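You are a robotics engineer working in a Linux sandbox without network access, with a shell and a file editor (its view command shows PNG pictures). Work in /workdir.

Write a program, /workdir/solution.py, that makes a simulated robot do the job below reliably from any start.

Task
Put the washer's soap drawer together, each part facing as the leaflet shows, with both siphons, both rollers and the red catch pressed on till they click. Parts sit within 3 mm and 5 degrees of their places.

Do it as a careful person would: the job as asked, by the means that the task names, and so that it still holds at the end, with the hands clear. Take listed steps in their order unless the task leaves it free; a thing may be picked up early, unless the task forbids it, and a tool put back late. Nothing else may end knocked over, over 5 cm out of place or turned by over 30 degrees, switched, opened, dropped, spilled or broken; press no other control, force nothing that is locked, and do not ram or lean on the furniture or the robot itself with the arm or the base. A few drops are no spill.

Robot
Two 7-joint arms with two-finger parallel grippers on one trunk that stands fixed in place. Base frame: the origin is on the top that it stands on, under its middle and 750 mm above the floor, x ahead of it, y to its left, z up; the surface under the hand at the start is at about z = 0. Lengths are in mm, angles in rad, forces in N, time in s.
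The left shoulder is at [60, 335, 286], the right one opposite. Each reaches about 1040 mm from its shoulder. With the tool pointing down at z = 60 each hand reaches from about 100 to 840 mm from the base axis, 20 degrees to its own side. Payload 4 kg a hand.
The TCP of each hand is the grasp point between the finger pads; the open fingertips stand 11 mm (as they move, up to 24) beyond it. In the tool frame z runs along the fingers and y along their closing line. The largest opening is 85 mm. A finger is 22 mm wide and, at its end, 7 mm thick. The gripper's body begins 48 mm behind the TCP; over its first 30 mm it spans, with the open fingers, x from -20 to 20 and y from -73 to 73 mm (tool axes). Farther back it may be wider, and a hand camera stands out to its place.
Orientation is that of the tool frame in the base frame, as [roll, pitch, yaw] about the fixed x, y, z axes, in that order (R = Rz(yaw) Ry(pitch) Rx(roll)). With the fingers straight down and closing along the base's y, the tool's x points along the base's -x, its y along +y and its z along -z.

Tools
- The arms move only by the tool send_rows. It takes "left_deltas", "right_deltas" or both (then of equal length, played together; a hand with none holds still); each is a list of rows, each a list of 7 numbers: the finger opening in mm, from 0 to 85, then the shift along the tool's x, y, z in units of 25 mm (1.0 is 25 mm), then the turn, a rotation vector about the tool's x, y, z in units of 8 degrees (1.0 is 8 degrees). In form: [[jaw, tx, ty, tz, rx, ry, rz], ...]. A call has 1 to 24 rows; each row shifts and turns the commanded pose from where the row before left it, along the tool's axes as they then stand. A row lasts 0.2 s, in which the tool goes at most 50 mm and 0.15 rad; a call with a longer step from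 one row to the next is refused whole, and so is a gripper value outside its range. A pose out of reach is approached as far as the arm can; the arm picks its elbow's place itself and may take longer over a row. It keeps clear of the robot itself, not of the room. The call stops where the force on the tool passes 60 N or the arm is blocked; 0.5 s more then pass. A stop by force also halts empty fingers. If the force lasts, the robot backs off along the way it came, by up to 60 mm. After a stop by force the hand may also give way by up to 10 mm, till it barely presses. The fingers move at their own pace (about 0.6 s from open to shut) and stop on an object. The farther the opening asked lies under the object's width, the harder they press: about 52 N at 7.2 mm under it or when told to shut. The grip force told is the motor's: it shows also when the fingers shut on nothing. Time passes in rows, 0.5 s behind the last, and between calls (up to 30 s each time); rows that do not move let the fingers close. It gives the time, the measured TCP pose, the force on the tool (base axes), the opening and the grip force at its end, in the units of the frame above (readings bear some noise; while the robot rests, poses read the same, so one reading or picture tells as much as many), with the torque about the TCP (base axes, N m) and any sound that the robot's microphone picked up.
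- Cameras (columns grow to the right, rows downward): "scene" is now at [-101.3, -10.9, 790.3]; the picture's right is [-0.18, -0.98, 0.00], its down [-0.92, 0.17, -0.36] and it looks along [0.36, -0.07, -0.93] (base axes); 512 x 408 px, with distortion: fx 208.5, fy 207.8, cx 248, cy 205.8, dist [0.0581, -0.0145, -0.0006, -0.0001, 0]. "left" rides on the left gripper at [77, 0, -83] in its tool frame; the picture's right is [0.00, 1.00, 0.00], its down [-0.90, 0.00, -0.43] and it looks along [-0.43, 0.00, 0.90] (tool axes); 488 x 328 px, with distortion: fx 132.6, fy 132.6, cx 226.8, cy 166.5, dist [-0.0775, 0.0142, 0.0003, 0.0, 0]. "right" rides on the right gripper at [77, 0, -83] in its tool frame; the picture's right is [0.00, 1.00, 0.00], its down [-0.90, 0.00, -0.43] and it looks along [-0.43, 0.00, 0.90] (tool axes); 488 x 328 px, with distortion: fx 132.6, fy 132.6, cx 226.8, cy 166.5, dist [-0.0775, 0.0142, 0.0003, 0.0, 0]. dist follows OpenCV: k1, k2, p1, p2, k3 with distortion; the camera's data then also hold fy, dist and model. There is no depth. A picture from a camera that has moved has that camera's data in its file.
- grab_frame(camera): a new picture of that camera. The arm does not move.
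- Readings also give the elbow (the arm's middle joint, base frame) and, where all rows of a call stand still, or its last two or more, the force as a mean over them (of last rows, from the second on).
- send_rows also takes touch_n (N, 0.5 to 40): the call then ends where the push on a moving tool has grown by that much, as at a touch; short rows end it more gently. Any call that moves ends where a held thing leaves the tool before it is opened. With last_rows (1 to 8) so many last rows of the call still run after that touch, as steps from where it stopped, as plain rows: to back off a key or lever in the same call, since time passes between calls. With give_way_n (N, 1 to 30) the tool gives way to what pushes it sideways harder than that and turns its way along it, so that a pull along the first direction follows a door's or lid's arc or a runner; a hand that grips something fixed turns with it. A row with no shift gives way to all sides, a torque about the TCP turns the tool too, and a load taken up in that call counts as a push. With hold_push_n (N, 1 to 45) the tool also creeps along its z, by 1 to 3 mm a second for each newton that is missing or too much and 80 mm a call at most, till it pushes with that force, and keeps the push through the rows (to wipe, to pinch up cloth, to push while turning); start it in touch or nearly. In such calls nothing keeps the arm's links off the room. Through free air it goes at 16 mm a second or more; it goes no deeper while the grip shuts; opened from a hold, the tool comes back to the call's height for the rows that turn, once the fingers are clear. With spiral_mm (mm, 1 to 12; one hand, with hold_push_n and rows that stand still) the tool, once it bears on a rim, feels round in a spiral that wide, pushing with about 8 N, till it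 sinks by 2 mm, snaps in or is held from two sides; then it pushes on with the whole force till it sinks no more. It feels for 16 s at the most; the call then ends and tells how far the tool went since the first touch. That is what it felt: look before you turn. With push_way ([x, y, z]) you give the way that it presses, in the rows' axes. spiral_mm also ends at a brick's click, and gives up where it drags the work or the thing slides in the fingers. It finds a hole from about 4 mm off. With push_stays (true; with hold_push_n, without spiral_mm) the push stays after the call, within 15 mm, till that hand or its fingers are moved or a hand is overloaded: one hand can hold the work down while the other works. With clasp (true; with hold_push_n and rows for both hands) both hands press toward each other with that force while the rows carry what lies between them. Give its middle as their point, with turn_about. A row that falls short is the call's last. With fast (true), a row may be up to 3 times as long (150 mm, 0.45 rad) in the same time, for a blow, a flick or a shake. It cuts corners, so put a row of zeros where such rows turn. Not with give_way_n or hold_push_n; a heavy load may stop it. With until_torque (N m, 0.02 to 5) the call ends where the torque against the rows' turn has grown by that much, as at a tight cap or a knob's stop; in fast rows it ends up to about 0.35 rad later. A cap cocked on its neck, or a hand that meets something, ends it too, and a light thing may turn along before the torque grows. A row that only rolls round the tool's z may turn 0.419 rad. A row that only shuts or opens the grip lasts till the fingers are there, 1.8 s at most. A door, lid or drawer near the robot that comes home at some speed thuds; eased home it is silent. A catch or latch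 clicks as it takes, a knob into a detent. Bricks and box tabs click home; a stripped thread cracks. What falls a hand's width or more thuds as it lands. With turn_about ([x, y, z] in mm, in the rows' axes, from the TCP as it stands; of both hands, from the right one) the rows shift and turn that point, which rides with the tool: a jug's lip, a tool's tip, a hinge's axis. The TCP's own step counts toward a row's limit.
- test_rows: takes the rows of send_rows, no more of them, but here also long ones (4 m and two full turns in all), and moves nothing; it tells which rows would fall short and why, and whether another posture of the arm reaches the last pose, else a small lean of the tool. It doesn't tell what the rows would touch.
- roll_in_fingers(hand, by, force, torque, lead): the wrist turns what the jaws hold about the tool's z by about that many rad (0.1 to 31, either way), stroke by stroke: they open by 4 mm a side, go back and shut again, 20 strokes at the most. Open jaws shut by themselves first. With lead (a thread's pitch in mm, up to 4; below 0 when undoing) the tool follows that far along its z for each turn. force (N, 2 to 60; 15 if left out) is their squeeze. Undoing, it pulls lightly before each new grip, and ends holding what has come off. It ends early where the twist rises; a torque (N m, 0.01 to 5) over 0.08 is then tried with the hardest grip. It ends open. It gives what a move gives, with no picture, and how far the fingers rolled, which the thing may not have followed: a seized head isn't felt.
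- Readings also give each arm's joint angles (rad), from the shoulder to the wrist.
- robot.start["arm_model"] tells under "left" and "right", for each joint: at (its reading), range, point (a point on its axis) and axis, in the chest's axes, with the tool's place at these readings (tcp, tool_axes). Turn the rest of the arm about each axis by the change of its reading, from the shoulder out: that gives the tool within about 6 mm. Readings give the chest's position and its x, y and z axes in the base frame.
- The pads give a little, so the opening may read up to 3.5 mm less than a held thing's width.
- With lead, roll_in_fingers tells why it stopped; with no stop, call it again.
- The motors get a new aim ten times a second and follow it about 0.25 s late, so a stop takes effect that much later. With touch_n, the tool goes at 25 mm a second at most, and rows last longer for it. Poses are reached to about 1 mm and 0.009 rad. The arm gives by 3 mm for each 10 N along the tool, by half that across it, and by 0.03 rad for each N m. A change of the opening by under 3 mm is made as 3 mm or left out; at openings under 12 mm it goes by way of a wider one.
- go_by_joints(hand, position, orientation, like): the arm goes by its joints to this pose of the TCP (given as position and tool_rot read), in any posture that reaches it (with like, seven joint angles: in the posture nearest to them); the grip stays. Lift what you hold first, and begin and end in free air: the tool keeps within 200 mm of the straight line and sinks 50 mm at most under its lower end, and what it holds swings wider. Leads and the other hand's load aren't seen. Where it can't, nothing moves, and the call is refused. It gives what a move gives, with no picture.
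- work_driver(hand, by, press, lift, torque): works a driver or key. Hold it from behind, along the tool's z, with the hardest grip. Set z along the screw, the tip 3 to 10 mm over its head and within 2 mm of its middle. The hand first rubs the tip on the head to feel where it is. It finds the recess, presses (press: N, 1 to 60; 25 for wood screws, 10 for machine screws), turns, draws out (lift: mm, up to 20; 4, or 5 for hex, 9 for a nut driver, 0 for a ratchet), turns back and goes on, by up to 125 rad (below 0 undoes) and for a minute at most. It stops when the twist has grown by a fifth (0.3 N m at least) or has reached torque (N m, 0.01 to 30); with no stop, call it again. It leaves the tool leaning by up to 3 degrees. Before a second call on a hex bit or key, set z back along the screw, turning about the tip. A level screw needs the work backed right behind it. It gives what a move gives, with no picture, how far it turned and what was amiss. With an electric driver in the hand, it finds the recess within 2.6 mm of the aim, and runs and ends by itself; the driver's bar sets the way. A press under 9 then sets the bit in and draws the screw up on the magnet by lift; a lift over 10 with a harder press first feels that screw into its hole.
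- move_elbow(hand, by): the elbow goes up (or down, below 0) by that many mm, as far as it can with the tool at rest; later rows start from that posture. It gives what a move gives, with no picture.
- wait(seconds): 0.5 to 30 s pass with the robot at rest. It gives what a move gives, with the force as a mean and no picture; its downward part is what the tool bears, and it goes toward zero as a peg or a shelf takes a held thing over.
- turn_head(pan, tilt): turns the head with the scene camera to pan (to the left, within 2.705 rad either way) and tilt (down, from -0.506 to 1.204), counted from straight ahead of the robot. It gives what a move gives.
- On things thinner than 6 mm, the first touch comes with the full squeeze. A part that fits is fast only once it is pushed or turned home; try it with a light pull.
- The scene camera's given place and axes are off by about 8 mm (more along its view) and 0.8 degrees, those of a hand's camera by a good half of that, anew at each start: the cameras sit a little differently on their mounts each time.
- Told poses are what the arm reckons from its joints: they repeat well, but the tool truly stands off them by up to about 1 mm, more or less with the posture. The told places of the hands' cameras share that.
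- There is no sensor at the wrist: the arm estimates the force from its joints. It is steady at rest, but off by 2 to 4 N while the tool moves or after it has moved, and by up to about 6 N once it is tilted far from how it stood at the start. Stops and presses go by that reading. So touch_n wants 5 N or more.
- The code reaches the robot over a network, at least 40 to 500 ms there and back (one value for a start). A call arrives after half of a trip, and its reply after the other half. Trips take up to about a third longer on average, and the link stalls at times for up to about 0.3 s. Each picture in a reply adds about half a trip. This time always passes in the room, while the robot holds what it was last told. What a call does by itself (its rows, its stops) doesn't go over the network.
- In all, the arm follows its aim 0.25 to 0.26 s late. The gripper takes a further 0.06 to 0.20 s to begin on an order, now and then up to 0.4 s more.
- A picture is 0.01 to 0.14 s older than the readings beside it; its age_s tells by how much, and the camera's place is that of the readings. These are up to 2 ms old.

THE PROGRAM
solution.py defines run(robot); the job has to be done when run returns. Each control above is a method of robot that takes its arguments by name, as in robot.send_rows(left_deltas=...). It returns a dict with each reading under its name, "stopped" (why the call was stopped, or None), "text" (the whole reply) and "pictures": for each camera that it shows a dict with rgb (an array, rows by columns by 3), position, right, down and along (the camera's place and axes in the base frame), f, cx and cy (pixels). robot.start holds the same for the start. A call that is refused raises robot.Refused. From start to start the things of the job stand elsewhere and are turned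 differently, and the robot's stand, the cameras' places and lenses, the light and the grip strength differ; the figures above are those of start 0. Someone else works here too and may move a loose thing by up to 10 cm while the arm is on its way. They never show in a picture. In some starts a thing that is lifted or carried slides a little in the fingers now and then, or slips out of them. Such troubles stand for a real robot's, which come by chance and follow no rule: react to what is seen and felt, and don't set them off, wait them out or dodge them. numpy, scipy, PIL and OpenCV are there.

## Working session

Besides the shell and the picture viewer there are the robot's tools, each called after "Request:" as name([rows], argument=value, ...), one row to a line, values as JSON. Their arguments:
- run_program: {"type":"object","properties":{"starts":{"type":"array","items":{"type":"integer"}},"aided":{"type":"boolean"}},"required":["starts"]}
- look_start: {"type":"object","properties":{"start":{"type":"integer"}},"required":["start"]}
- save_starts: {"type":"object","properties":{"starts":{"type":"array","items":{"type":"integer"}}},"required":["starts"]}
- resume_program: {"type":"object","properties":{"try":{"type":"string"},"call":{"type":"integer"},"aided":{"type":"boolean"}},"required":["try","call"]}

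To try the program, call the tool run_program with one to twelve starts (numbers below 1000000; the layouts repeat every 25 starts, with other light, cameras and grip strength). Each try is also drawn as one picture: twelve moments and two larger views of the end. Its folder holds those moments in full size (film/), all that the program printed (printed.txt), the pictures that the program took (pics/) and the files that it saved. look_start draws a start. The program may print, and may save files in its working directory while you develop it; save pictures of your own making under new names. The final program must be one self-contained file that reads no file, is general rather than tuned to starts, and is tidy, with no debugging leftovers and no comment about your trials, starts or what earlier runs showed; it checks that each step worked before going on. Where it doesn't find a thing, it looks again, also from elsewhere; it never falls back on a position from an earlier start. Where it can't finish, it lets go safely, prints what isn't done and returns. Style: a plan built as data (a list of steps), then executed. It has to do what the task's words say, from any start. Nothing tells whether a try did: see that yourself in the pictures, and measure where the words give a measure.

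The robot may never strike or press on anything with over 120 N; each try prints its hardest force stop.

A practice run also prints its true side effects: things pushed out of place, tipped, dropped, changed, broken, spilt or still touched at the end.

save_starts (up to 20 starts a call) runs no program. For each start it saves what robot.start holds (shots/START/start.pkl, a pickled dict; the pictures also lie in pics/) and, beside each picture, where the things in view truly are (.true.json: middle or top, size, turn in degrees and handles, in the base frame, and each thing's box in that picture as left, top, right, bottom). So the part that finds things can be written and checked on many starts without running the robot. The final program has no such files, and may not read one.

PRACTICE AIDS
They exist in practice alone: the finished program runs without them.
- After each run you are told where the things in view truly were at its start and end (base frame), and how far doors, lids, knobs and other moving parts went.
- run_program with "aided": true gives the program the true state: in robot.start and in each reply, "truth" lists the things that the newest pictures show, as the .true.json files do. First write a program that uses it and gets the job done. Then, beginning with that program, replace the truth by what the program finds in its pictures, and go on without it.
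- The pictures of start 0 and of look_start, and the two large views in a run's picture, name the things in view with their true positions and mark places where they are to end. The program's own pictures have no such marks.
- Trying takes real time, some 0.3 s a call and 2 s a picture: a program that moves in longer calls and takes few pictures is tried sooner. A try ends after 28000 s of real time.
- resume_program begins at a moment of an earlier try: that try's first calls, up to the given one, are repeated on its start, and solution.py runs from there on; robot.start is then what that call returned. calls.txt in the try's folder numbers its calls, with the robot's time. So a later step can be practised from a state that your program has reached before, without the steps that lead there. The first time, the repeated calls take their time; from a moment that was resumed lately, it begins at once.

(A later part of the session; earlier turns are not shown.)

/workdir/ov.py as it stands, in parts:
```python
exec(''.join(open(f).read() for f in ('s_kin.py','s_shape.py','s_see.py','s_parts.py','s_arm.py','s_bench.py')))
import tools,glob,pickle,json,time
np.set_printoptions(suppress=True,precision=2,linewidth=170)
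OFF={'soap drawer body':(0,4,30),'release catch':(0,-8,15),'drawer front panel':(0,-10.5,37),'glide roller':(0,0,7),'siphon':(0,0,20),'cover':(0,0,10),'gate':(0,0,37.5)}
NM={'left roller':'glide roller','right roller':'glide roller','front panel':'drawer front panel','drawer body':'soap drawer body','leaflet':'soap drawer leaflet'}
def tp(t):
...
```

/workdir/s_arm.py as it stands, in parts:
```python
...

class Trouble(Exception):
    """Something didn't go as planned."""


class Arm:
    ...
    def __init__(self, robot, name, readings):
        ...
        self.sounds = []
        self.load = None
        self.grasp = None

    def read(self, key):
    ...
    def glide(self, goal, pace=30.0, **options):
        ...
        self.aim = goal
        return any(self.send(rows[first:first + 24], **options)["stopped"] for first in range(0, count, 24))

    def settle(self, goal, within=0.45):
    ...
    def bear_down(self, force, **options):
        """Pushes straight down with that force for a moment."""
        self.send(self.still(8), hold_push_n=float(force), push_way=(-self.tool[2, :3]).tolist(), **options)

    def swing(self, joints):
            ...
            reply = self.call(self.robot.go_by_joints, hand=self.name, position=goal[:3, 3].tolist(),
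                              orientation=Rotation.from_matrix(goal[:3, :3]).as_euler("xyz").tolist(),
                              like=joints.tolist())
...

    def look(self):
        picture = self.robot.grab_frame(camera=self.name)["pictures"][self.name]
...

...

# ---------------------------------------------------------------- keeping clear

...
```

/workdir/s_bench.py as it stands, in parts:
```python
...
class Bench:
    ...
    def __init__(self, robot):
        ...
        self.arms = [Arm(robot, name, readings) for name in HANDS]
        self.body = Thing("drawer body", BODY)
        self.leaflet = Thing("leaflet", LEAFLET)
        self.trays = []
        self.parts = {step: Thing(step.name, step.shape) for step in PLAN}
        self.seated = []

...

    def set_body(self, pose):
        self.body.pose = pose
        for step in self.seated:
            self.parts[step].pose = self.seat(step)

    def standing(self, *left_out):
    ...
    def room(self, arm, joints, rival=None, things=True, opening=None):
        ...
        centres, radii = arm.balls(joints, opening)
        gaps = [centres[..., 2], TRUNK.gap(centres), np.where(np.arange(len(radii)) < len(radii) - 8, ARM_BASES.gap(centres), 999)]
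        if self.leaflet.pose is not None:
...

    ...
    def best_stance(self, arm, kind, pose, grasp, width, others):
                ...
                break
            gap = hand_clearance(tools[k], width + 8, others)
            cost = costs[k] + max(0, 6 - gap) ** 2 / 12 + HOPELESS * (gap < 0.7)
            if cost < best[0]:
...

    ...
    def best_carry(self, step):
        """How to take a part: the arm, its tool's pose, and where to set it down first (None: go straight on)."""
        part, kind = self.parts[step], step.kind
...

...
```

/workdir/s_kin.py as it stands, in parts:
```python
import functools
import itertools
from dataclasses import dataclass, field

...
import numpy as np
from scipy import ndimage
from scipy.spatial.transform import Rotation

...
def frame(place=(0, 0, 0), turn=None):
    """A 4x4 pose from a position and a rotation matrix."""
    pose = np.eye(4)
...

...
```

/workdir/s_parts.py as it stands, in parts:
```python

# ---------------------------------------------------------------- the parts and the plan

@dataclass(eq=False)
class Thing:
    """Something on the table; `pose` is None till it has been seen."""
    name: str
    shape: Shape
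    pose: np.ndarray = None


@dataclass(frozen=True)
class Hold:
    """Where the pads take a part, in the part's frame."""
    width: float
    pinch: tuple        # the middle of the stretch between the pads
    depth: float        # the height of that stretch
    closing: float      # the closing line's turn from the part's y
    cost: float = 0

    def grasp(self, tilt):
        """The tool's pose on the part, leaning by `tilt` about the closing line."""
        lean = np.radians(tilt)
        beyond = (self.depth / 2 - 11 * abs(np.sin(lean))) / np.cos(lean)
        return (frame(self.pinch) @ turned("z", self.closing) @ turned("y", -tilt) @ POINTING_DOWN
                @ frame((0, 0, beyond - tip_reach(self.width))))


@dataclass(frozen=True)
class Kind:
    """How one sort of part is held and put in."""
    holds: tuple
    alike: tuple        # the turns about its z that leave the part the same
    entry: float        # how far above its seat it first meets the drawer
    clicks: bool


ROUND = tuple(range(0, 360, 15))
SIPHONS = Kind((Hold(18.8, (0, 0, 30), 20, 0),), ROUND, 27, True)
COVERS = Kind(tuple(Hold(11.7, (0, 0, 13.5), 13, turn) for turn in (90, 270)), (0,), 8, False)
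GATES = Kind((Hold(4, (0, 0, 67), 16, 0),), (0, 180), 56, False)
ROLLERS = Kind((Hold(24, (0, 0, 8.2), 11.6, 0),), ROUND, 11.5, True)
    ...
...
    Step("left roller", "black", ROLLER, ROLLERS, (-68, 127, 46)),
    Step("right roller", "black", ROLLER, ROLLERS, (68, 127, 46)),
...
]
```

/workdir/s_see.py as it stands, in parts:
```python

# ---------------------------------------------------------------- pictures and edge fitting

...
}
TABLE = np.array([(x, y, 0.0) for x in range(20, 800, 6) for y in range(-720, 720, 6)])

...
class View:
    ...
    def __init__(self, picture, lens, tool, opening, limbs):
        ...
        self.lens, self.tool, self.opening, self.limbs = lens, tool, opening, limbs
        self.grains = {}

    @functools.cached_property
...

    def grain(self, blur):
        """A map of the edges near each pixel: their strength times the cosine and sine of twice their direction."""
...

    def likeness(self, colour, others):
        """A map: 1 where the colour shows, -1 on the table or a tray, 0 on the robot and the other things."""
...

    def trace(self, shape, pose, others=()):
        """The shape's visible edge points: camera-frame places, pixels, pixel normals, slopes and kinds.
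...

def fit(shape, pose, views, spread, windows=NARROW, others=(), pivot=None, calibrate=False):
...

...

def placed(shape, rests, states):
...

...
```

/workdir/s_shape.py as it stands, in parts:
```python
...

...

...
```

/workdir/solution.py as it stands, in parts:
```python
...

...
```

View /workdir/v/a.png

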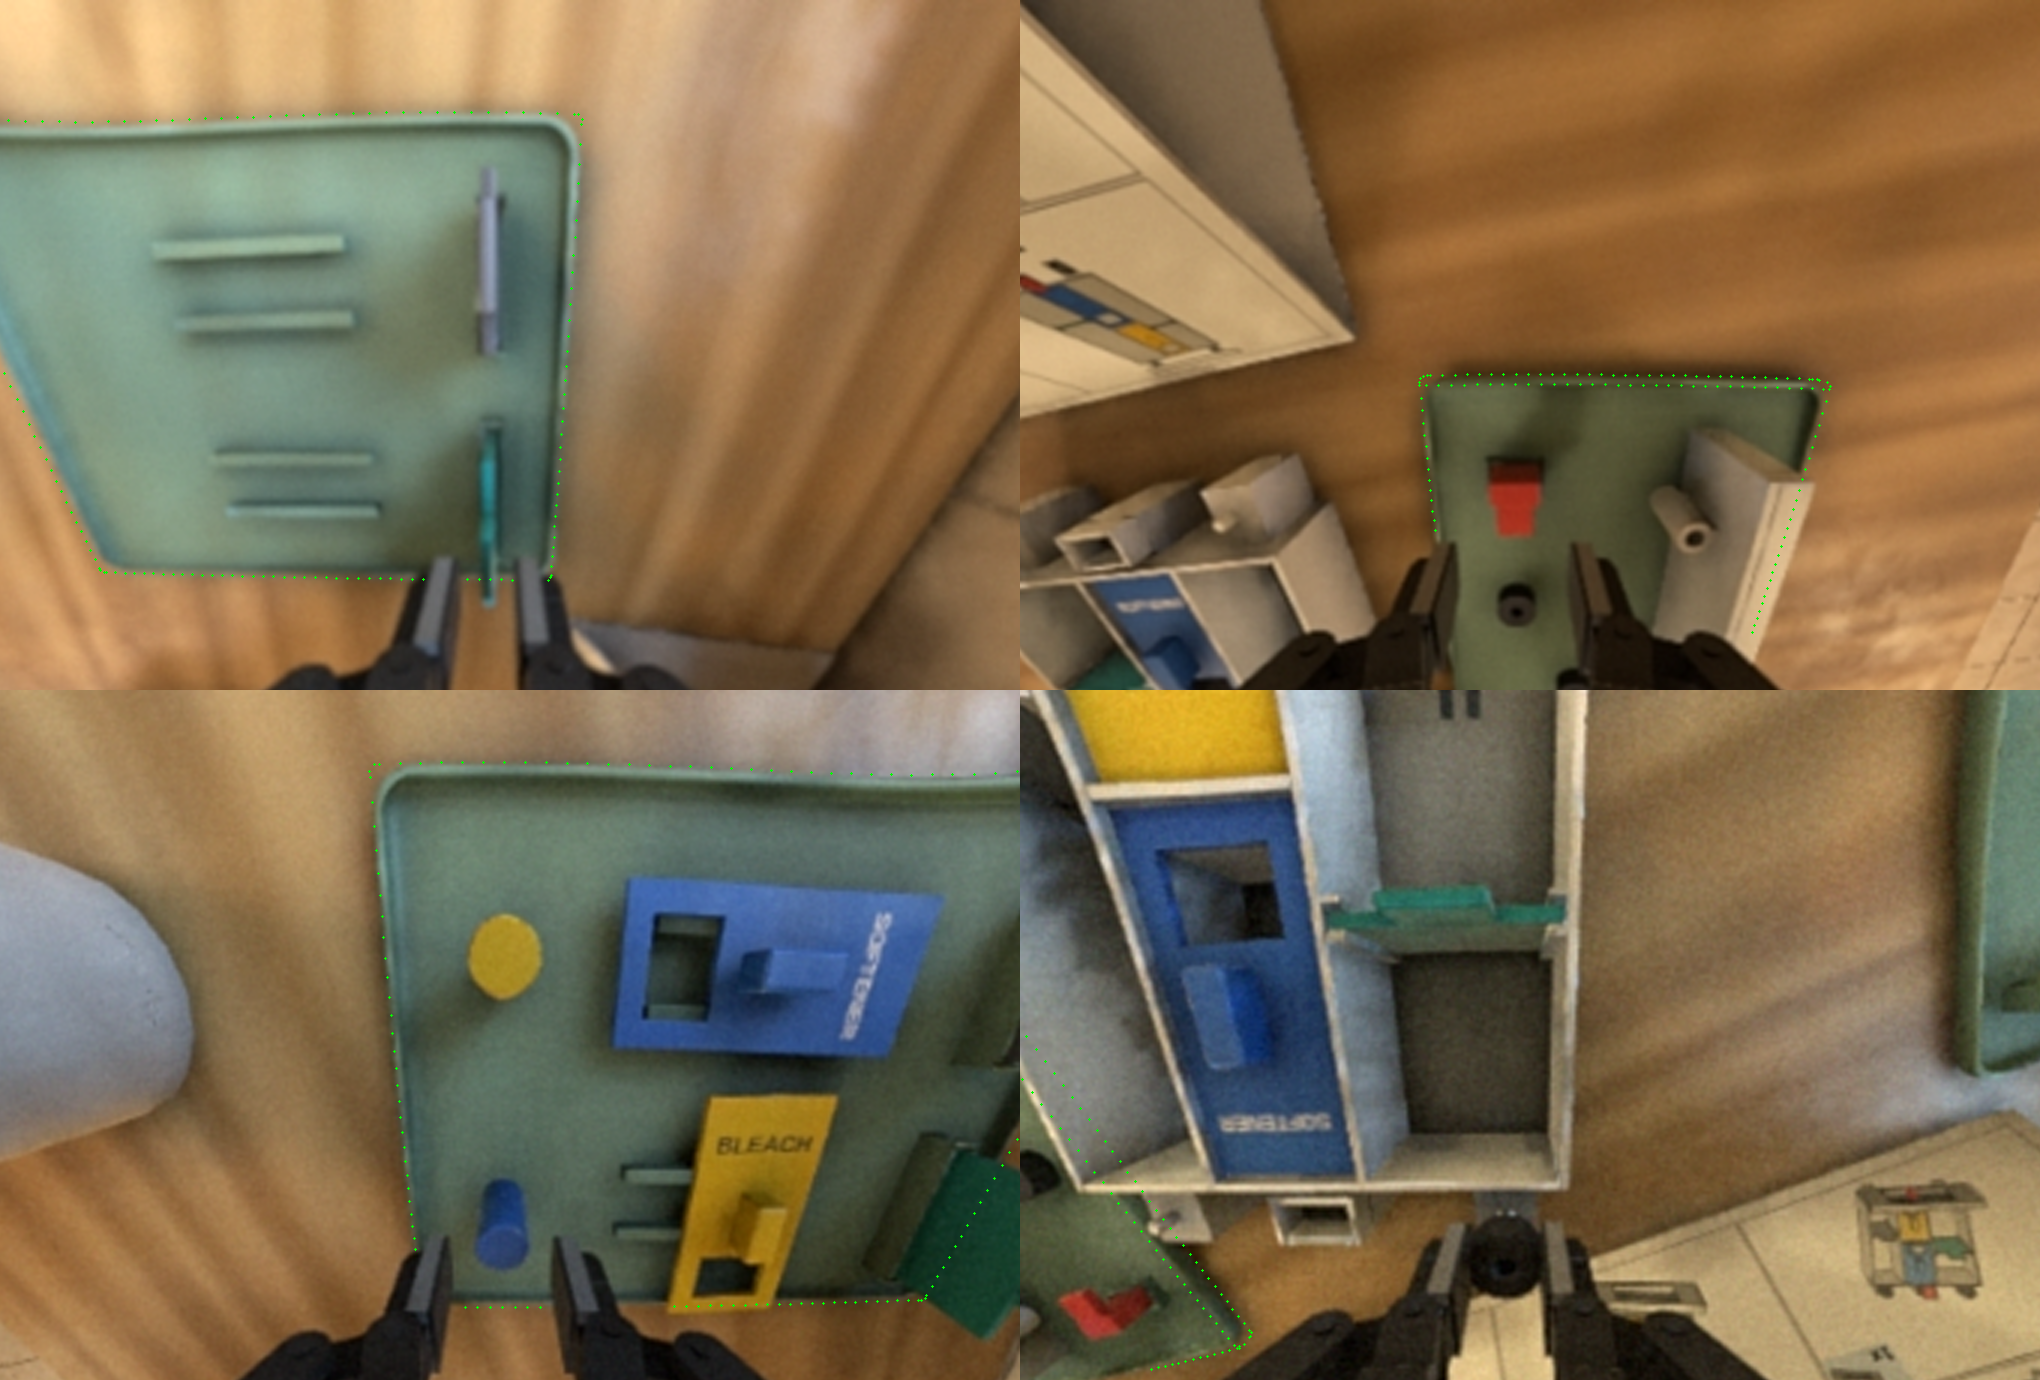

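```bash
cd /workdir && python - <<'E'
s=open('s_see.py').read()
a=s.index('    def grain(self, blur):'); b=s.index('    @functools.cached_property\n    def rays')
s=s[:a]+'''    @functools.cached_property
    def grain(self):
        """Each pixel's edge strength, times the cosine and the sine of twice the edge's direction."""
        image = np.sqrt(cv2.GaussianBlur(self.rgb, None, 0.9) + 10)
        dx, dy = cv2.Sobel(image, -1, 1, 0) / 8, cv2.Sobel(image, -1, 0, 1) / 8
        grain = np.stack([dot(dx, dx) - dot(dy, dy), 2 * dot(dx, dy)], -1)
        return grain / (np.linalg.norm(grain, axis=2, keepdims=True) + 0.09)

'''+s[b:]
s=s.replace("        self.grains = {}\n","")
a=s.index('    def likeness('); b=s.index('    def trace(')
s=s[:a]+'''    def evidence(self, colour, others):
        """Two maps, blank on the robot and the other things: the colour's likeness, and the grain by blur.

        The likeness is 1 where the colour shows, and -1 on the table or a tray.
        """
        eye, rays = self.pose[:3, 3], self.rays @ self.pose[:3, :3].T
        rows, columns, _ = self.rgb.shape
        clear = ~self.hidden(eye + rays * (eye[2] / np.maximum(-rays[:, 2], 0.1))[:, None], others, 2)
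        clear = clear.reshape((rows + 1) // 2, -1).repeat(2, 0).repeat(2, 1)[:rows, :columns]
        tones = self.tones - self.lens.table
        ground = np.min([unlikeness(tones, name) for name in ("table", "tray") if name != colour], 0)
        likeness = np.clip((np.minimum(ground, 11) - unlikeness(tones, colour)) / 4, np.where(ground < 11, -1, -0.4), 1)
        grains = {}
        for blur in set(BLURS):
            grain = cv2.GaussianBlur(self.grain * clear[..., None], None, blur) * (1 + blur ** 2 / 2) ** 0.5
            grains[blur] = grain / np.maximum(1, np.linalg.norm(grain, axis=2, keepdims=True))
        return np.float32(likeness * clear), grains

'''+s[b:]
s=s.replace("TABLE = np.array(","BLURS = (5, 5, 5, 3, 3, 3, 3, 2, 2, 2)\nTABLE = np.array(")
a=s.index('def agreement('); b=s.index('def placed(')
s=s[:a]+'''def agreement(shape, poses, maps, blur=2, most=400):
    """Three shares for each pose: the colour fills the outline and ends there; edges run along it; it shows."""
    chance = np.random.default_rng(0)
    points, normals = (np.float32(values) for values in shape.skin)
    pick = chance.permutation(len(points))[:most]
    points = np.r_[points[pick], 1.2 * points[pick] - 0.2 * np.float32(shape.middle)]
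    normals, inside = np.tile(normals[pick], (2, 1)), np.arange(len(points)) < len(pick)
    edges = np.float32(shape.open_edges[chance.permutation(len(shape.open_edges))[:2 * most]])
    colour = shown = area = lined = length = 0
    for view, likeness, grains in maps:
        local = np.float32(inv(view.pose) @ poses)
        turn, shift = local[:, :3, :3].transpose(0, 2, 1), local[:, None, :3, 3]
        seen = points @ turn + shift
        shares = np.maximum(-dot(normals @ turn, seen), 0) / dot(seen, seen) ** 1.5
        values = view.sample(likeness, view.pixels(seen))
        colour += (shares * values) @ np.where(inside, 2, -1.44)
        shown += (shares * (values != 0)) @ inside
        area += shares @ inside
        seen = edges[:, :3] @ turn + shift
        pixels = view.pixels(seen)
        dx, dy = unit(view.pixels(seen + edges[:, 3:6] @ turn) - pixels).transpose(2, 0, 1)
        facing = np.minimum(dot(edges[:, 6:9] @ turn, seen), dot(edges[:, 9:12] @ turn, seen)) < 0
        shares = facing / dot(seen, seen) ** 0.5
        lined += dot(shares, dot(view.sample(grains[blur], pixels), np.stack([dy * dy - dx * dx, -2 * dx * dy], -1)))
        length += shares.sum(1)
    return colour / area, lined / length, shown / area


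def merit(shape, poses, maps, blur=2, most=400):
    """One figure for each pose; the larger a thing is, the more its edges count against its colour."""
    colour, lined, _ = agreement(shape, poses, maps, blur, most)
    return colour + (0.7 + shape.radius / 50) * lined


'''+s[b:]
s=s.replace("for view, likeness in maps)\n    votes","for view, likeness, _ in maps)\n    votes")
s=s.replace("np.geomspace(0.25, 0.03, 10), (5, 5, 5, 3, 3, 3, 3, 2, 2, 2))","np.geomspace(0.25, 0.03, len(BLURS)), BLURS)")
s=s.replace("maps, 5, 50)","maps, BLURS[0], 50)")
s=s.replace("def search(shape, maps, rests, heights, ground=TABLE, yaws=(0, 360), count=6):","def search(shape, maps, rests, heights, ground, yaws, count=5):")
open('s_see.py','w').write(s)

s=open('s_shape.py').read()
s=s.replace("(12, half + 14, half + 36, 80, 42)]","(12, half + 14, half + 36, 80, 42),\n              (12, half + 14, 50 + half / 2, 80, 58)]")
open('s_shape.py','w').write(s)

open('s_parts.py','w').write('''

# ---------------------------------------------------------------- the parts and the plan

@dataclass(frozen=True)
class Hold:
    """Where the pads take a part, in the part's frame."""
    width: float
    pinch: tuple        # the middle of the stretch between the pads
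    depth: float        # the height of that stretch
    closing: float      # the closing line's turn from the part's y
    cost: float = 0

    def grasp(self, tilt):
        """The tool's pose on the part, leaning by `tilt` about the closing line."""
        lean = np.radians(tilt)
        beyond = (self.depth / 2 - 11 * abs(np.sin(lean))) / np.cos(lean)
        return (frame(self.pinch) @ turned("z", self.closing) @ turned("y", -tilt) @ POINTING_DOWN
                @ frame((0, 0, beyond - tip_reach(self.width))))


@dataclass(frozen=True, eq=False)
class Kind:
    """How one sort of thing rests, is held and is put in."""
    alike: tuple = (0,)             # the turns about its z that leave it the same
    holds: tuple = ()
    entry: float = 0                # how far above its seat it first meets the drawer
    clicks: bool = False
    rests: tuple = (frame(),)       # the ways it can rest, the usual one first
    heights: tuple = (0, 4)         # how high above the table it may rest
    lean: float = 0.02              # by how many degrees it may lean as it rests
    yaws: tuple = (0, 360)


ROUND = tuple(range(0, 360, 15))
BODIES, TRAYS = Kind(heights=(0, 0)), Kind((0, 180), heights=(0, 0))
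LEAFLETS = Kind(rests=(LEAFLET_LEAN,), heights=(0, 0), yaws=(-160, -20))
SIPHONS = Kind(ROUND, (Hold(18.8, (0, 0, 30), 20, 0),), 27, True)
COVERS = Kind((0,), tuple(Hold(11.7, (0, 0, 13.5), 13, turn) for turn in (90, 270)), 8, heights=(0, 14), lean=10)
GATES = Kind((0, 180), (Hold(4, (0, 0, 67), 16, 0),), 56)
ROLLERS = Kind(ROUND, (Hold(24, (0, 0, 8.2), 11.6, 0), Hold(24, (0, 0, 11.6), 4.8, 0, 5)), 11.5, True)
CATCHES = Kind((0,), tuple(Hold(24, (0, 0, 24), 12, turn) for turn in (90, 270)), 14, True)
PANELS = Kind((0,), tuple(Hold(17.8, (x, -20, 62), 24, turn, abs(x) / 10) for x in (0, -42, 42) for turn in (0, 180)), 39)


@dataclass(frozen=True)
class Step:
    """One part, and its seat in the drawer's frame."""
    name: str
    colour: str
    shape: Shape
    kind: Kind
    seat: tuple


PLAN = [
    Step("softener siphon", "blue", SIPHON, SIPHONS, (7, 54.25, 8)),
    Step("bleach siphon", "yellow", SIPHON, SIPHONS, (7, -54.25, 8)),
    Step("softener cover", "blue", COVER, COVERS, (7, 54.25, 52)),
    Step("bleach cover", "yellow", COVER, COVERS, (7, -54.25, 52)),
    Step("wide gate", "green", WIDE_GATE, GATES, (-54.5, 30, 4)),
    Step("narrow gate", "slate", NARROW_GATE, GATES, (61.5, -20, 4)),
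    Step("left roller", "black", ROLLER, ROLLERS, (-68, 127, 46)),
    Step("right roller", "black", ROLLER, ROLLERS, (68, 127, 46)),
    Step("release catch", "red", CATCH, CATCHES, (0, 123, 46)),
    Step("front panel", "grey", PANEL, PANELS, (0, -122, 1)),
]


@dataclass(eq=False)
class Thing:
    """Something on the table; `pose` is None while it isn't known, and `last` is then where it was."""
    name: str
    colour: str
    shape: Shape
    kind: Kind
    pose: np.ndarray = None
    last: np.ndarray = None

    def lose(self):
        if self.pose is not None:
            self.pose, self.last = None, self.pose[:3, 3] * (1, 1, 0)
''')

s=open('s_arm.py').read()
s=s.replace('''        self.load = None
        self.grasp = None
''','''        self.load = self.hold = self.grasp = None
''')
s=s.replace('''        return any(self.send(rows[first:first + 24], **options)["stopped"] for first in range(0, count, 24))
''','''        if any(self.send(rows[first:first + 24], **options)["stopped"] for first in range(0, count, 24)):
            return True
        if np.abs(apart(self.tool, goal)).max() > 7:
            self.aim = self.tool
            raise Trouble(f"the {self.name} arm fell short")
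        return False
''')
a=s.index('    def look(self):'); b=s.index('# ---------------------------------------------------------------- keeping clear')
s=s[:a]+'''    def held(self):
        """The shape and pose of what the hand holds, as a list."""
        return [(self.load.shape, self.tool @ inv(self.grasp))] if self.load else []

    def balls(self, joints, opening=None):
        """Centres (for each posture) and radii of balls that enclose the arm's links, then its hand and its load."""
        tools, corners, _ = self.chain.forward(joints)
        share = np.array([0.25, 0.5, 0.75, 1])[:, None]
        centres = [corners[:, None, a] * (1 - share) + corners[:, None, b] * share for a, b in ((1, 3), (3, 5))]
        half = (self.opening if opening is None else opening) / 2
        pairs = [(0, half + 2, 11, 13), (0, half + 12, -22, 22), (0, 41 + half / 4, -62, 25), (73, 25, -93, 38)]
        hand = [(x, side * y, z, radius) for side in (1, -1) for x, y, z, radius in pairs]
        hand += [(0, 0, z, 46) for z in (-110, -175, -240, -310)]
        if self.load:
            points = carry(inv(self.grasp), self.load.shape.points)
            hand += [(*point, 6) for point in points[::max(1, len(points) // 30)]]
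        hand = np.array(hand)
        centres.append(hand[:, :3] @ tools[:, :3, :3].transpose(0, 2, 1) + tools[:, None, :3, 3])
        return np.concatenate(centres, 1), np.r_[np.full(LINK_BALLS, 52), hand[:, 3]]


'''+s[b:]
s=s.replace('class Trouble(Exception):','LINK_BALLS = 8\n\n\nclass Trouble(Exception):')
open('s_arm.py','w').write(s)

s=open('s_bench.py').read()
s=s.replace('''        self.body = Thing("drawer body", BODY)
        self.leaflet = Thing("leaflet", LEAFLET)
        self.trays = []
        self.parts = {step: Thing(step.name, step.shape) for step in PLAN}
''','''        self.body = Thing("drawer body", "grey", BODY, BODIES)
        self.leaflet = Thing("leaflet", "paper", LEAFLET, LEAFLETS)
        self.trays = [Thing("tray", "tray", TRAY, TRAYS) for _ in range(2)]
        self.parts = {step: Thing(step.name, step.colour, step.shape, step.kind) for step in PLAN}
''')
s=s.replace('''        gaps = [centres[..., 2], TRUNK.gap(centres), np.where(np.arange(len(radii)) < len(radii) - 8, ARM_BASES.gap(centres), 999)]''',
'''        gaps = [centres[..., 2], TRUNK.gap(centres), ARM_BASES.gap(centres) + 999 * (np.arange(len(radii)) < LINK_BALLS)]''')
s=s.replace('''            gap = hand_clearance(tools[k], width + 8, others)
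''','''            gap = min(hand_clearance(tools[k], opening, others) for opening in (width, width + 9))
''')
s=s.replace('"""How to take a part: the arm, its tool\'s pose, and where to set it down first (None: go straight on)."""','"""How to take a part: the arm, its hold, its tool\'s pose, and where to set it down first (None: nowhere)."""')
open('s_bench.py','w').write(s)
E
cat > s_find.py <<'E'


# ---------------------------------------------------------------- finding things

SIDES = ((-120, 200, 0), (0, 200, 0), (120, 200, 0))
CALIBRATION_SIDES = ((-120, 200, 0), (-40, 150, 50), (40, 220, -70), (120, 150, 0))
SWEEP = [np.array([x, y, 0.0]) for x, y in ((330, 0), (330, 300), (330, -300), (330, -560), (330, 540),
                                            (560, 330), (560, -400))]


def look(bench, arm, picture=None):
    """The view of a hand's camera from where it is."""
    picture = picture or arm.robot.grab_frame(camera=arm.name)["pictures"][arm.name]
    own, other = list(zip(*balls_now(arm))), list(zip(*balls_now(bench.other(arm))))
    limbs = [(centre, radius + 8) for centre, radius in own[:LINK_BALLS] + other]
    return View(picture, arm.lens, arm.tool, arm.opening, limbs)


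def camera_poses(arm, target, turn, height, aside):
    """Tool poses, the best first, that show the target from one side; turn 0 looks away from the shoulder."""
    outward = np.degrees(np.arctan2(*(target - arm.shoulder)[1::-1]))
    return np.array([flat(*target[:2], height + more, outward + 180 + turn + extra) @ POINTING_DOWN
                     @ frame((0.25 * (height + more + 60) - 77, -aside, 0))
                     for more in (0, 70) for extra in (0, 20, -20, 45, -45)])


def look_round(bench, target, sides=SIDES, arm=None):
    """Views of a place from several sides, each given as (turn, height, shift aside)."""
    def costs(arm):
        return [bench.strain(arm, tools)[1] + np.arange(len(tools)) / 2
                for tools in (camera_poses(arm, target, *side) for side in sides)]

    arm = arm or min(bench.arms, key=lambda arm: np.min(costs(arm), 1).sum() + 30 * bool(arm.load)
                     + np.linalg.norm(target - arm.shoulder) / 100)
    views = []
    for side, cost in zip(sides, costs(arm)):
        if cost.min() < HOPELESS:
            with contextlib.suppress(Trouble):
                bench.travel(arm, camera_poses(arm, target, *side)[cost.argmin()])
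                views.append(look(bench, arm))
    return views


def in_front(bench, thing):
    """What may hide the thing from a camera."""
    return [*bench.standing(thing, *bench.trays), *(held for arm in bench.arms if arm.load is not thing for held in arm.held())]


def maps_for(bench, thing, views):
    """Each view with its evidence for the thing, blank on what is known to be something else."""
    others = [other for other in in_front(bench, thing) if other[0] is not BODY or thing.colour in ("grey", "slate", "paper")]
    if thing.kind is TRAYS:
        others += [(tray.shape, tray.pose) for tray in bench.trays if tray is not thing and tray.pose is not None]
    return [(view, *view.evidence(thing.colour, others)) for view in views]


def refine(bench, thing, pose, views, windows):
    """Fits a resting thing to the pictures, from a pose near its own."""
    kind = thing.kind
    spread = np.array([20, 20, 0.05 + np.ptp(kind.heights) / 2, kind.lean, kind.lean, 20])
    if not all(view.lens.mount.any() for view in views):
        spread = np.maximum(spread, MOUNT_SPREAD)
    return fit(thing.shape, pose, views, spread, windows, in_front(bench, thing), frame(carry(pose, thing.shape.middle)))


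def convincing(thing, pose, support, maps):
    """Whether a fitted pose is borne out well enough; large things go by their edges alone."""
    colour, lined, shown = (share[0] for share in agreement(thing.shape, pose[None], maps))
    if thing.kind in (BODIES, LEAFLETS):
        return support > 0.5 and lined > 0.25 * shown > 0.03
    return support > 0.45 and colour > 0.3 * shown > 0.03


def locate(bench, thing, views):
    """Searches the views for a thing, and notes its pose if they show it."""
    kind, shape = thing.kind, thing.shape
    maps, ground = maps_for(bench, thing, views), TABLE
    if bench.leaflet.pose is not None and thing is not bench.leaflet:
        x, y, _ = carry(LEAFLET_LEAN @ inv(bench.leaflet.pose), ground).T
        ground = ground[y < np.where(np.abs(x) < 210, 0, WALL_BEHIND_LEAFLET)]
    poses = list(search(shape, maps, kind.rests, kind.heights, ground, kind.yaws))
    if len(kind.alike) == 1 and kind.yaws == (0, 360):
        middles = [frame(carry(pose, shape.middle)) for pose in poses[:2]]
        poses += [middle @ turned("z", 180) @ inv(middle) @ pose for middle, pose in zip(middles, poses)]
    fits = [refine(bench, thing, pose, views, WIDE[1:]) for pose in poses]
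    merits = merit(shape, np.array([pose for pose, _ in fits]), maps) + [support for _, support in fits]
    pose, support = fits[merits.argmax()]
    if convincing(thing, pose, support, maps):
        bench.note(thing, pose)


def confirm(bench, thing, views, windows=WIDE):
    """Refines a thing's pose from views that show it; loses it if it isn't there. Tells whether it still is."""
    pose, support = refine(bench, thing, thing.pose, views, windows)
    if convincing(thing, pose, support, maps_for(bench, thing, views)):
        bench.note(thing, pose)
    else:
        bench.lose(thing)
    return thing.pose is not None


def take_stock(bench, views):
    """Checks the loose things that the views should show, and searches for those that aren't known."""
    loose = [part for step, part in bench.parts.items() if step not in bench.seated]
    loose = [part for part in loose if all(arm.load is not part for arm in bench.arms)]
    things = [bench.body, *bench.trays, *sorted(loose, key=lambda part: -part.shape.radius)]
    for thing in things:
        if thing.pose is not None:
            points = carry(thing.pose, thing.shape.points)
            near = [view for view in views if np.linalg.norm(points.mean(0) - view.pose[:3, 3]) < 420]
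            if sum(view.shows(points, in_front(bench, thing)).mean() for view in near) > 1.2:
                confirm(bench, thing, views)
    for thing in things:
        if thing.pose is None:
            locate(bench, thing, views)


def seek(bench, thing):
    """Looks for a thing where it last was, and then all over the table."""
    places = SWEEP if thing.last is None else [thing.last, *sorted(SWEEP, key=lambda place: np.linalg.norm(place - thing.last))]
    for place in places:
        if thing.pose is not None:
            return
        views = look_round(bench, place)
        if views:
            take_stock(bench, views)
    if thing.pose is None:
        raise Trouble(f"the {thing.name} is nowhere to be seen")


def calibrate(bench, arm):
    """Learns how a hand's camera sits and sees, from views of the drawer body; gives those views."""
    for _ in range(3):
        seek(bench, bench.body)
        views = look_round(bench, bench.body.pose[:3, 3], CALIBRATION_SIDES, arm)
        if len(views) > 1:
            pose, support = fit(BODY, bench.body.pose, views, STANDING, (8, 8, 6) + WIDE[1:], calibrate=True)
            if support > 0.75:
                bench.note(bench.body, pose)
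                arm.lens.learn_table(views, bench.standing())
                return views
        arm.lens.mount = np.zeros(6)
        bench.lose(bench.body)
    raise Trouble(f"the {arm.name} camera doesn't make out the drawer body")


def survey(bench, start):
    """Gets to know the table and the cameras."""
    views = [look(bench, arm, start["pictures"].get(arm.name)) for arm in bench.arms]
    for arm, view in zip(bench.arms, views):
        arm.lens.learn_table([view], [])
    for thing in (bench.body, bench.leaflet):
        locate(bench, thing, views)
    if bench.body.pose is None or bench.leaflet.pose is None:
        for arm in bench.arms:
            views += look_round(bench, np.array([230, arm.shoulder[1] / 3, 0]), ((0, 310, 0),), arm)
        for thing in (bench.body, bench.leaflet):
            locate(bench, thing, views)
    views += [view for arm in bench.arms for view in calibrate(bench, arm)]
    for thing in (bench.leaflet, *bench.trays):
        locate(bench, thing, views)
    close = [view for tray in bench.trays if tray.pose is not None for view in look_round(bench, tray.pose[:3, 3])]
    take_stock(bench, close + views[-8::2])
E
cat > s_job.py <<'E'


# ---------------------------------------------------------------- handling the parts

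LOOK_HEIGHT = 135
ATTEMPTS = 8


def backed(tool, distance):
    """The tool's pose drawn upward, square to its closing line."""
    return frame(distance * unit(UP - tool[2, 1] * tool[:3, 1])) @ tool


def rise(arm):
    """Draws the hand out of whatever it is in, and up to the carrying height."""
    if arm.tool[2, 3] < CARRY_HEIGHT - 10:
        arm.glide(backed(arm.tool, 20), 8)
        arm.glide(overhead(arm.tool))


def check_load(bench, arm):
    """Makes sure that the part is still between the fingers."""
    if not -2.6 < arm.opening - arm.hold.width < 1.3:
        part, width = arm.load, arm.hold.width
        part.pose, arm.load = arm.tool @ inv(arm.grasp), None
        bench.lose(part)
        arm.grip(width + 9)
        raise Trouble(f"the {part.name} isn't in the fingers")


def check_grasp(bench, arm, view):
    """Sees how the part sits in the fingers: they leave it free to slide and to swing between the pads."""
    part, (_, pose) = arm.load, *arm.held()
    pivot = frame(carry(pose, np.array(arm.hold.pinch)), arm.tool[:3, :3])
    pose, support = fit(part.shape, pose, [view], np.array([0.5, 0.01, 3, 0.01, 2, 0.01]), WIDE[3:], [], pivot)
    return pose, support


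def take(bench, step):
    """Picks a part up; gives the arm, and the spot where it has to be set down for another grasp, if any."""
    part = bench.parts[step]
    arm, hold, tool, spot = bench.best_carry(step)
    grasp, planned = inv(part.pose) @ tool, part.pose
    above = raised(tool, max(LOOK_HEIGHT - tool[2, 3], hold.depth + 25))
    asides = np.array([frame(shift * unit(np.cross(UP, np.cross(tool[:3, 1], UP)))) @ above for shift in (75, -75, 40, -40)])
    bench.travel(arm, asides[(bench.strain(arm, asides)[1] + (0, 0, 4, 4)).argmin()], [above, tool])
    views = [look(bench, arm)]
    arm.jaw = min(85, hold.width + 14)
    arm.glide(above)
    views.append(look(bench, arm))
    if not confirm(bench, part, views):
        raise Trouble(f"the {part.name} has moved")
    if np.abs(apart(planned, part.pose)[[0, 1, 2, 3, 4]]).max() > 9:
        raise Trouble(f"the {part.name} lies otherwise than it seemed")
    arm.jaw = hold.width + 9
    if arm.glide(backed(part.pose @ grasp, hold.depth + 6), touch_n=10):
        raise Trouble(f"something is in the way above the {part.name}")
    if not confirm(bench, part, [views[0], look(bench, arm)], NARROW):
        raise Trouble(f"the {part.name} has moved")
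    tool = part.pose @ grasp
    if arm.glide(tool, 10, touch_n=8) and np.linalg.norm(apart(arm.tool, tool)[:3]) > 2.5:
        bench.lose(part)
        raise Trouble(f"the fingers don't get round the {part.name}")
    arm.settle(tool, 0.7)
    arm.grip(0)
    arm.load, arm.hold, arm.grasp = part, hold, grasp @ nudge(apart(tool, arm.tool) * (1, 0, 1, 0, 1, 0))
    check_load(bench, arm)
    rise(arm)
    check_load(bench, arm)
    return arm, spot


def let_go(arm, pose):
    """Opens the fingers round a part that now rests at the pose."""
    arm.grip(arm.hold.width + 9)
    arm.load.pose, arm.load = pose, None


def set_down(bench, arm, spot):
    tool = spot @ arm.grasp
    bench.travel(arm, overhead(tool), [tool])
    check_load(bench, arm)
    arm.glide(raised(tool, 15), touch_n=10)
    arm.glide(raised(tool, -4), 5, touch_n=6)
    let_go(arm, spot)
    rise(arm)


def insert(bench, step, arm):
    """Brings the held part down into its seat, and lets go only once it is there."""
    kind = step.kind
    _, tool = bench.best_stance(arm, kind, bench.seat(step), arm.grasp, arm.hold.width, bench.standing())
    if tool is None:
        raise Trouble(f"the {arm.name} hand can't bring the {step.name} to its seat", "regrasp")
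    in_body = inv(bench.body.pose) @ tool @ inv(arm.grasp)

    def seated(height=0.0):
        return raised(bench.body.pose @ in_body @ arm.grasp, height)

    def height():
        return arm.tool[2, 3] - seated()[2, 3]

    bench.travel(arm, overhead(tool), [tool])
    for windows, goal in ((WIDE, kind.entry + 8), (NARROW, kind.entry + 3)):
        check_load(bench, arm)
        view = look(bench, arm)
        if not confirm(bench, bench.body, [view], windows):
            raise Trouble("the drawer body has moved")
        check_grasp(bench, arm, view)
        if arm.glide(seated(goal), touch_n=10):
            raise Trouble(f"something is in the way of the {step.name}")
    arm.settle(seated(kind.entry + 3))
    arm.sounds.clear()
    arm.glide(seated(-3), 5, touch_n=7)
    if height() > 2.8:
        arm.bear_down(10, spiral_mm=2.5)
    check_load(bench, arm)
    if height() > 2.8:
        raise Trouble(f"the {step.name} doesn't go in")
    if kind.clicks:
        arm.bear_down(min(40, 0.8 * arm.read("grip_force")))
    let_go(arm, bench.seat(step))
    bench.seated.append(step)
    arm.glide(raised(arm.tool, 30), 10)
    if kind.clicks and not arm.sounds:
        press(bench, step, arm)
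    rise(arm)


def press(bench, step, arm):
    """Presses a part home with the shut fingertips."""
    top = carry(bench.seat(step), step.shape.points[:, 2].max() * UP)
    edge = np.array([11 * np.clip(-arm.tool[2, 0] / 0.08, -1, 1), 0, tip_reach(0)])
    tool = frame(top - arm.tool[:3, :3] @ edge, arm.tool[:3, :3])
    arm.grip(0)
    arm.glide(raised(tool, 6))
    arm.glide(raised(tool, -3), 5, touch_n=7)
    arm.bear_down(45)
    arm.glide(raised(arm.tool, 30), 10)


def carry_out(bench, step):
    """Gets one part into its seat, starting afresh from where things stand whenever something goes wrong."""
    part = bench.parts[step]
    for _ in range(ATTEMPTS):
        try:
            seek(bench, bench.body)
            arm, spot = next((arm for arm in bench.arms if arm.load), None), None
            if arm is None:
                seek(bench, part)
                arm, spot = take(bench, step)
            if spot is None:
                insert(bench, step, arm)
                return True
            set_down(bench, arm, spot)
        except Trouble as trouble:
            print(f"{step.name}: {trouble.args[0]}")
            for arm in bench.arms:
                rise(arm)
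    for arm in bench.arms:
        if arm.load:
            set_down(bench, arm, bench.free_spots(arm.load)[0])
    return False


def run(robot):
    bench = Bench(robot)
    survey(bench, robot.start)
    undone = [step.name for step in PLAN if not carry_out(bench, step)]
    print("not done: " + ", ".join(undone) if undone else "done")
E
python - <<'E'
s=open('/workdir/s_bench.py').read()
s=s.replace('''    def set_body(self, pose):
        self.body.pose = pose
        for step in self.seated:
            self.parts[step].pose = self.seat(step)
''','''    def note(self, thing, pose):
        """Notes where a thing is; seated parts go with the body."""
        thing.pose = pose
        for step in self.seated if thing is self.body else ():
            self.parts[step].pose = None if pose is None else self.seat(step)

    def lose(self, thing):
        if thing.pose is not None:
            thing.last = thing.pose[:3, 3] * (1, 1, 0)
        self.note(thing, None)
''')
open('/workdir/s_bench.py','w').write(s)
s=open('/workdir/s_parts.py').read()
s=s[:s.index('\n    def lose(self):')]
open('/workdir/s_parts.py','w').write(s)
s=open('/workdir/s_kin.py').read()
s=s.replace("import functools","import contextlib\nimport functools").replace("from dataclasses import dataclass, field","from dataclasses import dataclass").replace("from scipy import ndimage\n","")
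open('/workdir/s_kin.py','w').write(s)
E
cat > dbg.py <<'E'


import pickle, time, traceback
np.set_printoptions(suppress=True, precision=2, linewidth=200)
OFF={'soap drawer body':(0,4,30),'release catch':(0,-8,15),'drawer front panel':(0,-10.5,37),'glide roller':(0,0,7),'siphon':(0,0,20),'cover':(0,0,10),'gate':(0,0,37.5)}
NM={'left roller':'glide roller','right roller':'glide roller','front panel':'drawer front panel','drawer body':'soap drawer body','leaflet':'soap drawer leaflet'}
def tp(t):
    if 'leaflet' in t['name']: return flat(*t['centre'][:2],0,t['yaw'])@frame((0,-96.5,0))@LEAFLET_LEAN
    o=[v for k,v in OFF.items() if k in t['name']]
    o=o[0] if o else (0,0,t['centre'][2])
    return flat(*t['centre'],t['yaw'])@frame(-np.array(o,float))
def P(p): return np.r_[p[:3,3],yaw_of(p),lean_of(p)].round(1)
G=dict(n=0,calls=0,truth={},t=0,bench=None,ids=[]); LOG=open('log.txt','w')
def log(*a): print(f"[{G['t']:.0f} c{G['calls']}]",*a,file=LOG,flush=True)
_print=print
def print(*a,**k):
    _print(*a,**k)
    if 'file' not in k: log('PRINT',*a)
def watch(r,arm=None):
    for t in r.get('truth') or []:
        if 'tilt' not in t or 'centre' not in t: continue
        n=t['name']; c=np.array(t['centre'])
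        if n=='glide roller':
            two=[u for u in r['truth'] if u['name']==n]
            if len(two)==2: n+=str([id(u) for u in two].index(id(t)))
            else:
                ks=[k for k in G['truth'] if k.startswith(n)]
                n=min(ks,key=lambda k:np.linalg.norm(G['truth'][k]['centre']-c)) if ks else n+'0'
        old=G['truth'].get(n); G['truth'][n]=t
        held=[a for a in G['bench'].arms if a.load and NM.get(a.load.name,a.load.name)==t['name'] and np.linalg.norm(c-a.tool[:3,3])<90]
        if not held and old and 'roller' not in n and (np.abs(old['centre']-c).max()>7 or abs(old['tilt']-t['tilt'])>4) and not any(s.name==n or NM.get(s.name)==n for s in G['bench'].seated):
            log('  ~~MOVED',n,old['centre'],old['yaw'],old['tilt'],'->',t['centre'],t['yaw'],t['tilt'],t['foot_top_z'])
def err(thing,pose):
    n=NM.get(thing.name,thing.name); ts=[t for k,t in G['truth'].items() if n in k]
    if not ts or pose is None: return ''
    t=min(ts,key=lambda t:np.linalg.norm(tp(t)[:3,3]-pose[:3,3])); e=apart(tp(t),pose)
    sym={1:360,2:180}.get(len(thing.kind.alike),1e-3); e[5]=(yaw_of(pose)-t['yaw']+sym/2)%sym-sym/2
    mid=np.linalg.norm(carry(pose,thing.shape.middle)-t['centre'])
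    return f"err {e.round(1)} tilt {t['tilt']}"+(' <<<<' if thing.kind not in (LEAFLETS,) and (np.linalg.norm(e[:3])>5 if t['tilt']<2 else mid>6 and thing.kind not in(CATCHES,PANELS)) else '')
_look=look
def look(bench,arm,picture=None):
    G['bench']=bench; truth=arm.robot.start.get('truth')
    if picture is None:
        r=arm.robot.grab_frame(camera=arm.name); picture=r['pictures'][arm.name]; truth=r.get('truth'); G['calls']+=1
    watch({'truth':truth}); v=_look(bench,arm,picture); v.n=G['n']
    pickle.dump(dict(picture=picture,hand=arm.name,tool=arm.tool,opening=arm.opening,mount=arm.lens.mount.copy(),table=arm.lens.table,limbs=v.limbs,truth=truth,t=G['t'],load=arm.load and arm.load.name,grasp=arm.grasp,
        known={t.name+str(i):t.pose for i,t in enumerate([bench.body,bench.leaflet,*bench.trays,*bench.parts.values()])}),open(f"snap_{G['n']:03d}.pkl",'wb')); G['n']+=1
    return v
_call=Arm.call
def call(self,control,**a):
    G['calls']+=1
    try: r=_call(self,control,**a)
    except Exception as e: log('  REFUSED',repr(e)[:200]); raise
    G['t']=r['time_s']
    ex=[l[:160] for l in r['text'].split('\n') if l and not l.startswith(('left_','right_','chest','head p','time','right joints','left joints','stops so'))]
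    ex=[l.replace('the force on the tool changed by as much as was asked','TOUCH') for l in ex]
    opt={k:v for k,v in a.items() if 'deltas' not in k and k not in('hand','position','orientation','like','push_way')}
    log(f"   {self.name[0]}{'J' if 'like' in a else ''} {opt or ''} at {self.read('position')} F {self.read('contact_force')} w {self.opening} g {self.read('grip_force')} {ex or ''}")
    return r
Arm.call=call
_conv=convincing
def convincing(thing,pose,support,maps):
    ok=_conv(thing,pose,support,maps); c,l,s=(x[0] for x in agreement(thing.shape,pose[None],maps))
    who=traceback.extract_stack()[-2].name
    log(f"{who} {thing.name} {'ok' if ok else 'NO'} v{[m[0].n for m in maps][-3:]} sup {support:.2f} col {c/max(s,.01):.2f} lin {l/max(s,.01):.2f} shown {s:.2f} {P(pose)} {err(thing,pose)}")
    return ok
_cg=check_grasp
def check_grasp(bench,arm,view):
    before=arm.grasp; r=_cg(bench,arm,view); pose,sup=r if r else (arm.held()[0][1],0)
    n=NM.get(arm.load.name,arm.load.name); ts=[t for k,t in G['truth'].items() if n in k]; tr=''
    pin=frame(carry(inv(before),np.array(arm.hold.pinch)))
    if ts:
        t=min(ts,key=lambda t:np.linalg.norm(t['centre']-arm.tool[:3,3])); o=[v for k,v in OFF.items() if k in t['name']][0]
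        tr=f"true {(carry(inv(arm.tool),np.array(t['centre']))-carry(inv(before),np.array(o,float))).round(1)} tilt {t['tilt']}"
    log(f"grasp {arm.load.name} v{view.n} sup {sup:.2f} {(inv(pin)@inv(arm.tool)@pose@before@pin)[:3,3].round(1)} {apart(np.eye(4),inv(arm.tool)@pose@before)[4]:.1f} {tr}")
    return r
def wrap(name,after=None):
    f=globals()[name]
    def g(*a,**k):
        log('>>',name,*[x.name for x in a if hasattr(x,'name')]); r=f(*a,**k)
        if after: after(r,*a)
        return r
    globals()[name]=g
wrap('calibrate',lambda r,b,arm: log('calib',arm.name,len(r),arm.lens.mount,arm.lens.table,err(b.body,b.body.pose)))
wrap('take',lambda r,b,st: log('took',r[0].name,r[0].hold,'tilt',round(180-lean_of(r[0].grasp)),'detour',r[1] is not None))
for n_ in ('insert','set_down','press','look_round'): wrap(n_)
_run=run
def run(robot):
    t0=time.time()
    try: _run(robot)
    except Exception: log(traceback.format_exc()); print(traceback.format_exc()[-700:])
    b=G['bench']; arm=b.arms[0]
    for a in b.arms: look(b,a)
    T=G['truth']
    if T:
        body=tp(T['soap drawer body']); bad=[]
        for st in PLAN:
            ts=[t for k,t in T.items() if NM.get(st.name,st.name) in k]
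            es=[np.r_[apart(body@frame(st.seat),tp(t)),t['tilt']] for t in ts]; e=min(es,key=lambda e:np.linalg.norm(e[:3])); log('FINAL',st.name,e.round(1))
            if np.linalg.norm(e[:3])>2.9 or e[6]>4: bad.append(st.name)
        print('TRUTH BAD' if bad else 'TRUTH OK',bad)
    print(f"sim {G['t']:.0f}s real {time.time()-t0:.0f}s")
E
echo 'cat s_kin.py s_shape.py s_see.py s_parts.py s_arm.py s_bench.py s_find.py s_job.py dbg.py > solution.py' > mk.sh; sh mk.sh
sed -i "s/'s_bench.py')))/'s_bench.py','s_find.py','s_job.py')))/" ov.py
cat > d1.py <<'E'
from ov import *
from dev import *
import sys
class R: pass
_c=convincing
def convincing(thing,pose,support,maps):
    ok=_c(thing,pose,support,maps); c,l,sh=(x[0] for x in agreement(thing.shape,pose[None],maps)); e=apart(tp(T[NM[thing.name]]),pose)
    print(f"| {thing.name[-4:]} {int(ok)} sup {support:.2f} col {c/sh:5.2f} lin {l/sh:.2f} sh {sh:.2f} err {np.linalg.norm(e[:3]):3.0f} {np.linalg.norm(e[3:]):3.0f}",end=' '); return ok
import ov; ov.convincing=convincing
for s in range(int(sys.argv[1]),int(sys.argv[2])):
    r=R(); r.start=start(s); b=Bench(r); T={t['name']:t for t in truths(s)}; print(s,end=' ')
    V=[look(b,arm,r.start['pictures'][arm.name]) for arm in b.arms]
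    for arm,v in zip(b.arms,V): arm.lens.learn_table([v],[])
    for th in (b.body,b.leaflet): locate(b,th,V)
    print(flush=True)
E
export OMP_NUM_THREADS=1 OPENBLAS_NUM_THREADS=1; python d1.py 0 13 > v/o1 & python d1.py 13 25 > v/o2; wait; cat v/o1 v/o2
```

```text
0 | body 1 sup 0.77 col  1.20 lin 0.60 sh 0.82 err   3   0 | flet 1 sup 0.73 col  0.93 lin 0.85 sh 0.64 err   5   0 
1 | body 1 sup 0.68 col  1.39 lin 0.56 sh 1.00 err   6   1 | flet 1 sup 0.69 col  0.93 lin 0.67 sh 0.71 err  10   1 
2 | body 1 sup 0.71 col -0.20 lin 0.51 sh 1.00 err   8   1 | flet 1 sup 0.79 col -0.67 lin 0.65 sh 0.67 err  13   1 
3 | body 1 sup 0.62 col  1.24 lin 0.64 sh 0.95 err   5   0 | flet 1 sup 0.71 col  1.04 lin 0.74 sh 0.65 err   6   0 
4 | body 1 sup 0.76 col -0.00 lin 0.61 sh 0.94 err   3   1 | flet 1 sup 0.79 col  0.38 lin 0.70 sh 0.72 err  11   1 
5 | body 1 sup 0.82 col  1.08 lin 0.67 sh 1.00 err  10   0 | flet 1 sup 0.76 col  0.65 lin 0.73 sh 0.67 err  16   1 
6 | body 1 sup 0.93 col  0.90 lin 0.66 sh 0.99 err   8   0 | flet 1 sup 0.81 col  0.33 lin 0.78 sh 0.65 err  10   0 
7 | body 1 sup 0.70 col  1.30 lin 0.54 sh 1.00 err   5   1 | flet 1 sup 0.58 col  0.86 lin 0.74 sh 0.72 err   7   0 
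8 | body 1 sup 0.73 col  1.26 lin 0.60 sh 0.78 err   8   1 | flet 1 sup 0.71 col  0.91 lin 0.77 sh 0.69 err  10   1 
9 | body 1 sup 0.76 col  0.46 lin 0.64 sh 0.99 err   7   0 | flet 0 sup 0.42 col  0.40 lin 0.70 sh 0.49 err   4   3 
10 | body 1 sup 0.73 col  1.21 lin 0.60 sh 0.99 err   7   1 | flet 1 sup 0.59 col  0.85 lin 0.67 sh 0.65 err  11   1 
11 | body 1 sup 0.91 col  1.18 lin 0.65 sh 0.96 err   2   1 | flet 1 sup 0.86 col  1.04 lin 0.87 sh 0.63 err  12   1 
12 | body 1 sup 0.88 col  0.96 lin 0.61 sh 0.86 err   2   0 | flet 1 sup 0.67 col  0.60 lin 0.71 sh 0.74 err   5   0 
13 | body 1 sup 0.58 col  1.30 lin 0.61 sh 0.92 err   5   1 | flet 1 sup 0.65 col  1.03 lin 0.39 sh 0.83 err  19   1 
14 | body 0 sup 0.49 col  0.29 lin 0.42 sh 0.89 err   7   1 | flet 1 sup 0.61 col -0.53 lin 0.78 sh 0.66 err  11   0 
15 | body 1 sup 0.91 col  1.23 lin 0.63 sh 0.90 err   4   1 | flet 1 sup 0.56 col  0.80 lin 0.49 sh 0.90 err   5   2 
16 | body 1 sup 0.70 col  0.82 lin 0.62 sh 0.86 err   4   1 | flet 1 sup 0.72 col  0.69 lin 0.87 sh 0.63 err   6   0 
17 | body 1 sup 0.63 col  1.37 lin 0.64 sh 1.00 err   4   1 | flet 1 sup 0.56 col  0.96 lin 0.84 sh 0.62 err   5   1 
18 | body 1 sup 0.63 col  0.45 lin 0.64 sh 0.86 err   3   1 | flet 1 sup 0.82 col -0.62 lin 0.76 sh 0.66 err   7   1 
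19 | body 1 sup 0.86 col  0.68 lin 0.62 sh 0.83 err   9   1 | flet 1 sup 0.64 col  0.36 lin 0.57 sh 0.84 err   4   0 
20 | body 1 sup 0.58 col  1.29 lin 0.64 sh 1.00 err   9   1 | flet 1 sup 0.76 col  0.84 lin 0.92 sh 0.53 err   5   1 
21 | body 1 sup 0.61 col  1.30 lin 0.67 sh 1.00 err   9   1 | flet 1 sup 0.80 col  1.27 lin 0.78 sh 0.50 err  14   1 
22 | body 1 sup 0.77 col  1.39 lin 0.66 sh 1.00 err   8   0 | flet 1 sup 0.62 col  1.09 lin 0.74 sh 0.66 err  10   1 
23 | body 1 sup 0.82 col  1.36 lin 0.67 sh 1.00 err   5   1 | flet 1 sup 0.66 col  1.25 lin 0.80 sh 0.47 err   5   1 
24 | body 1 sup 0.75 col  0.48 lin 0.59 sh 0.80 err   5   1 | flet 1 sup 0.72 col  0.33 lin 0.71 sh 0.65 err   7   0 
```

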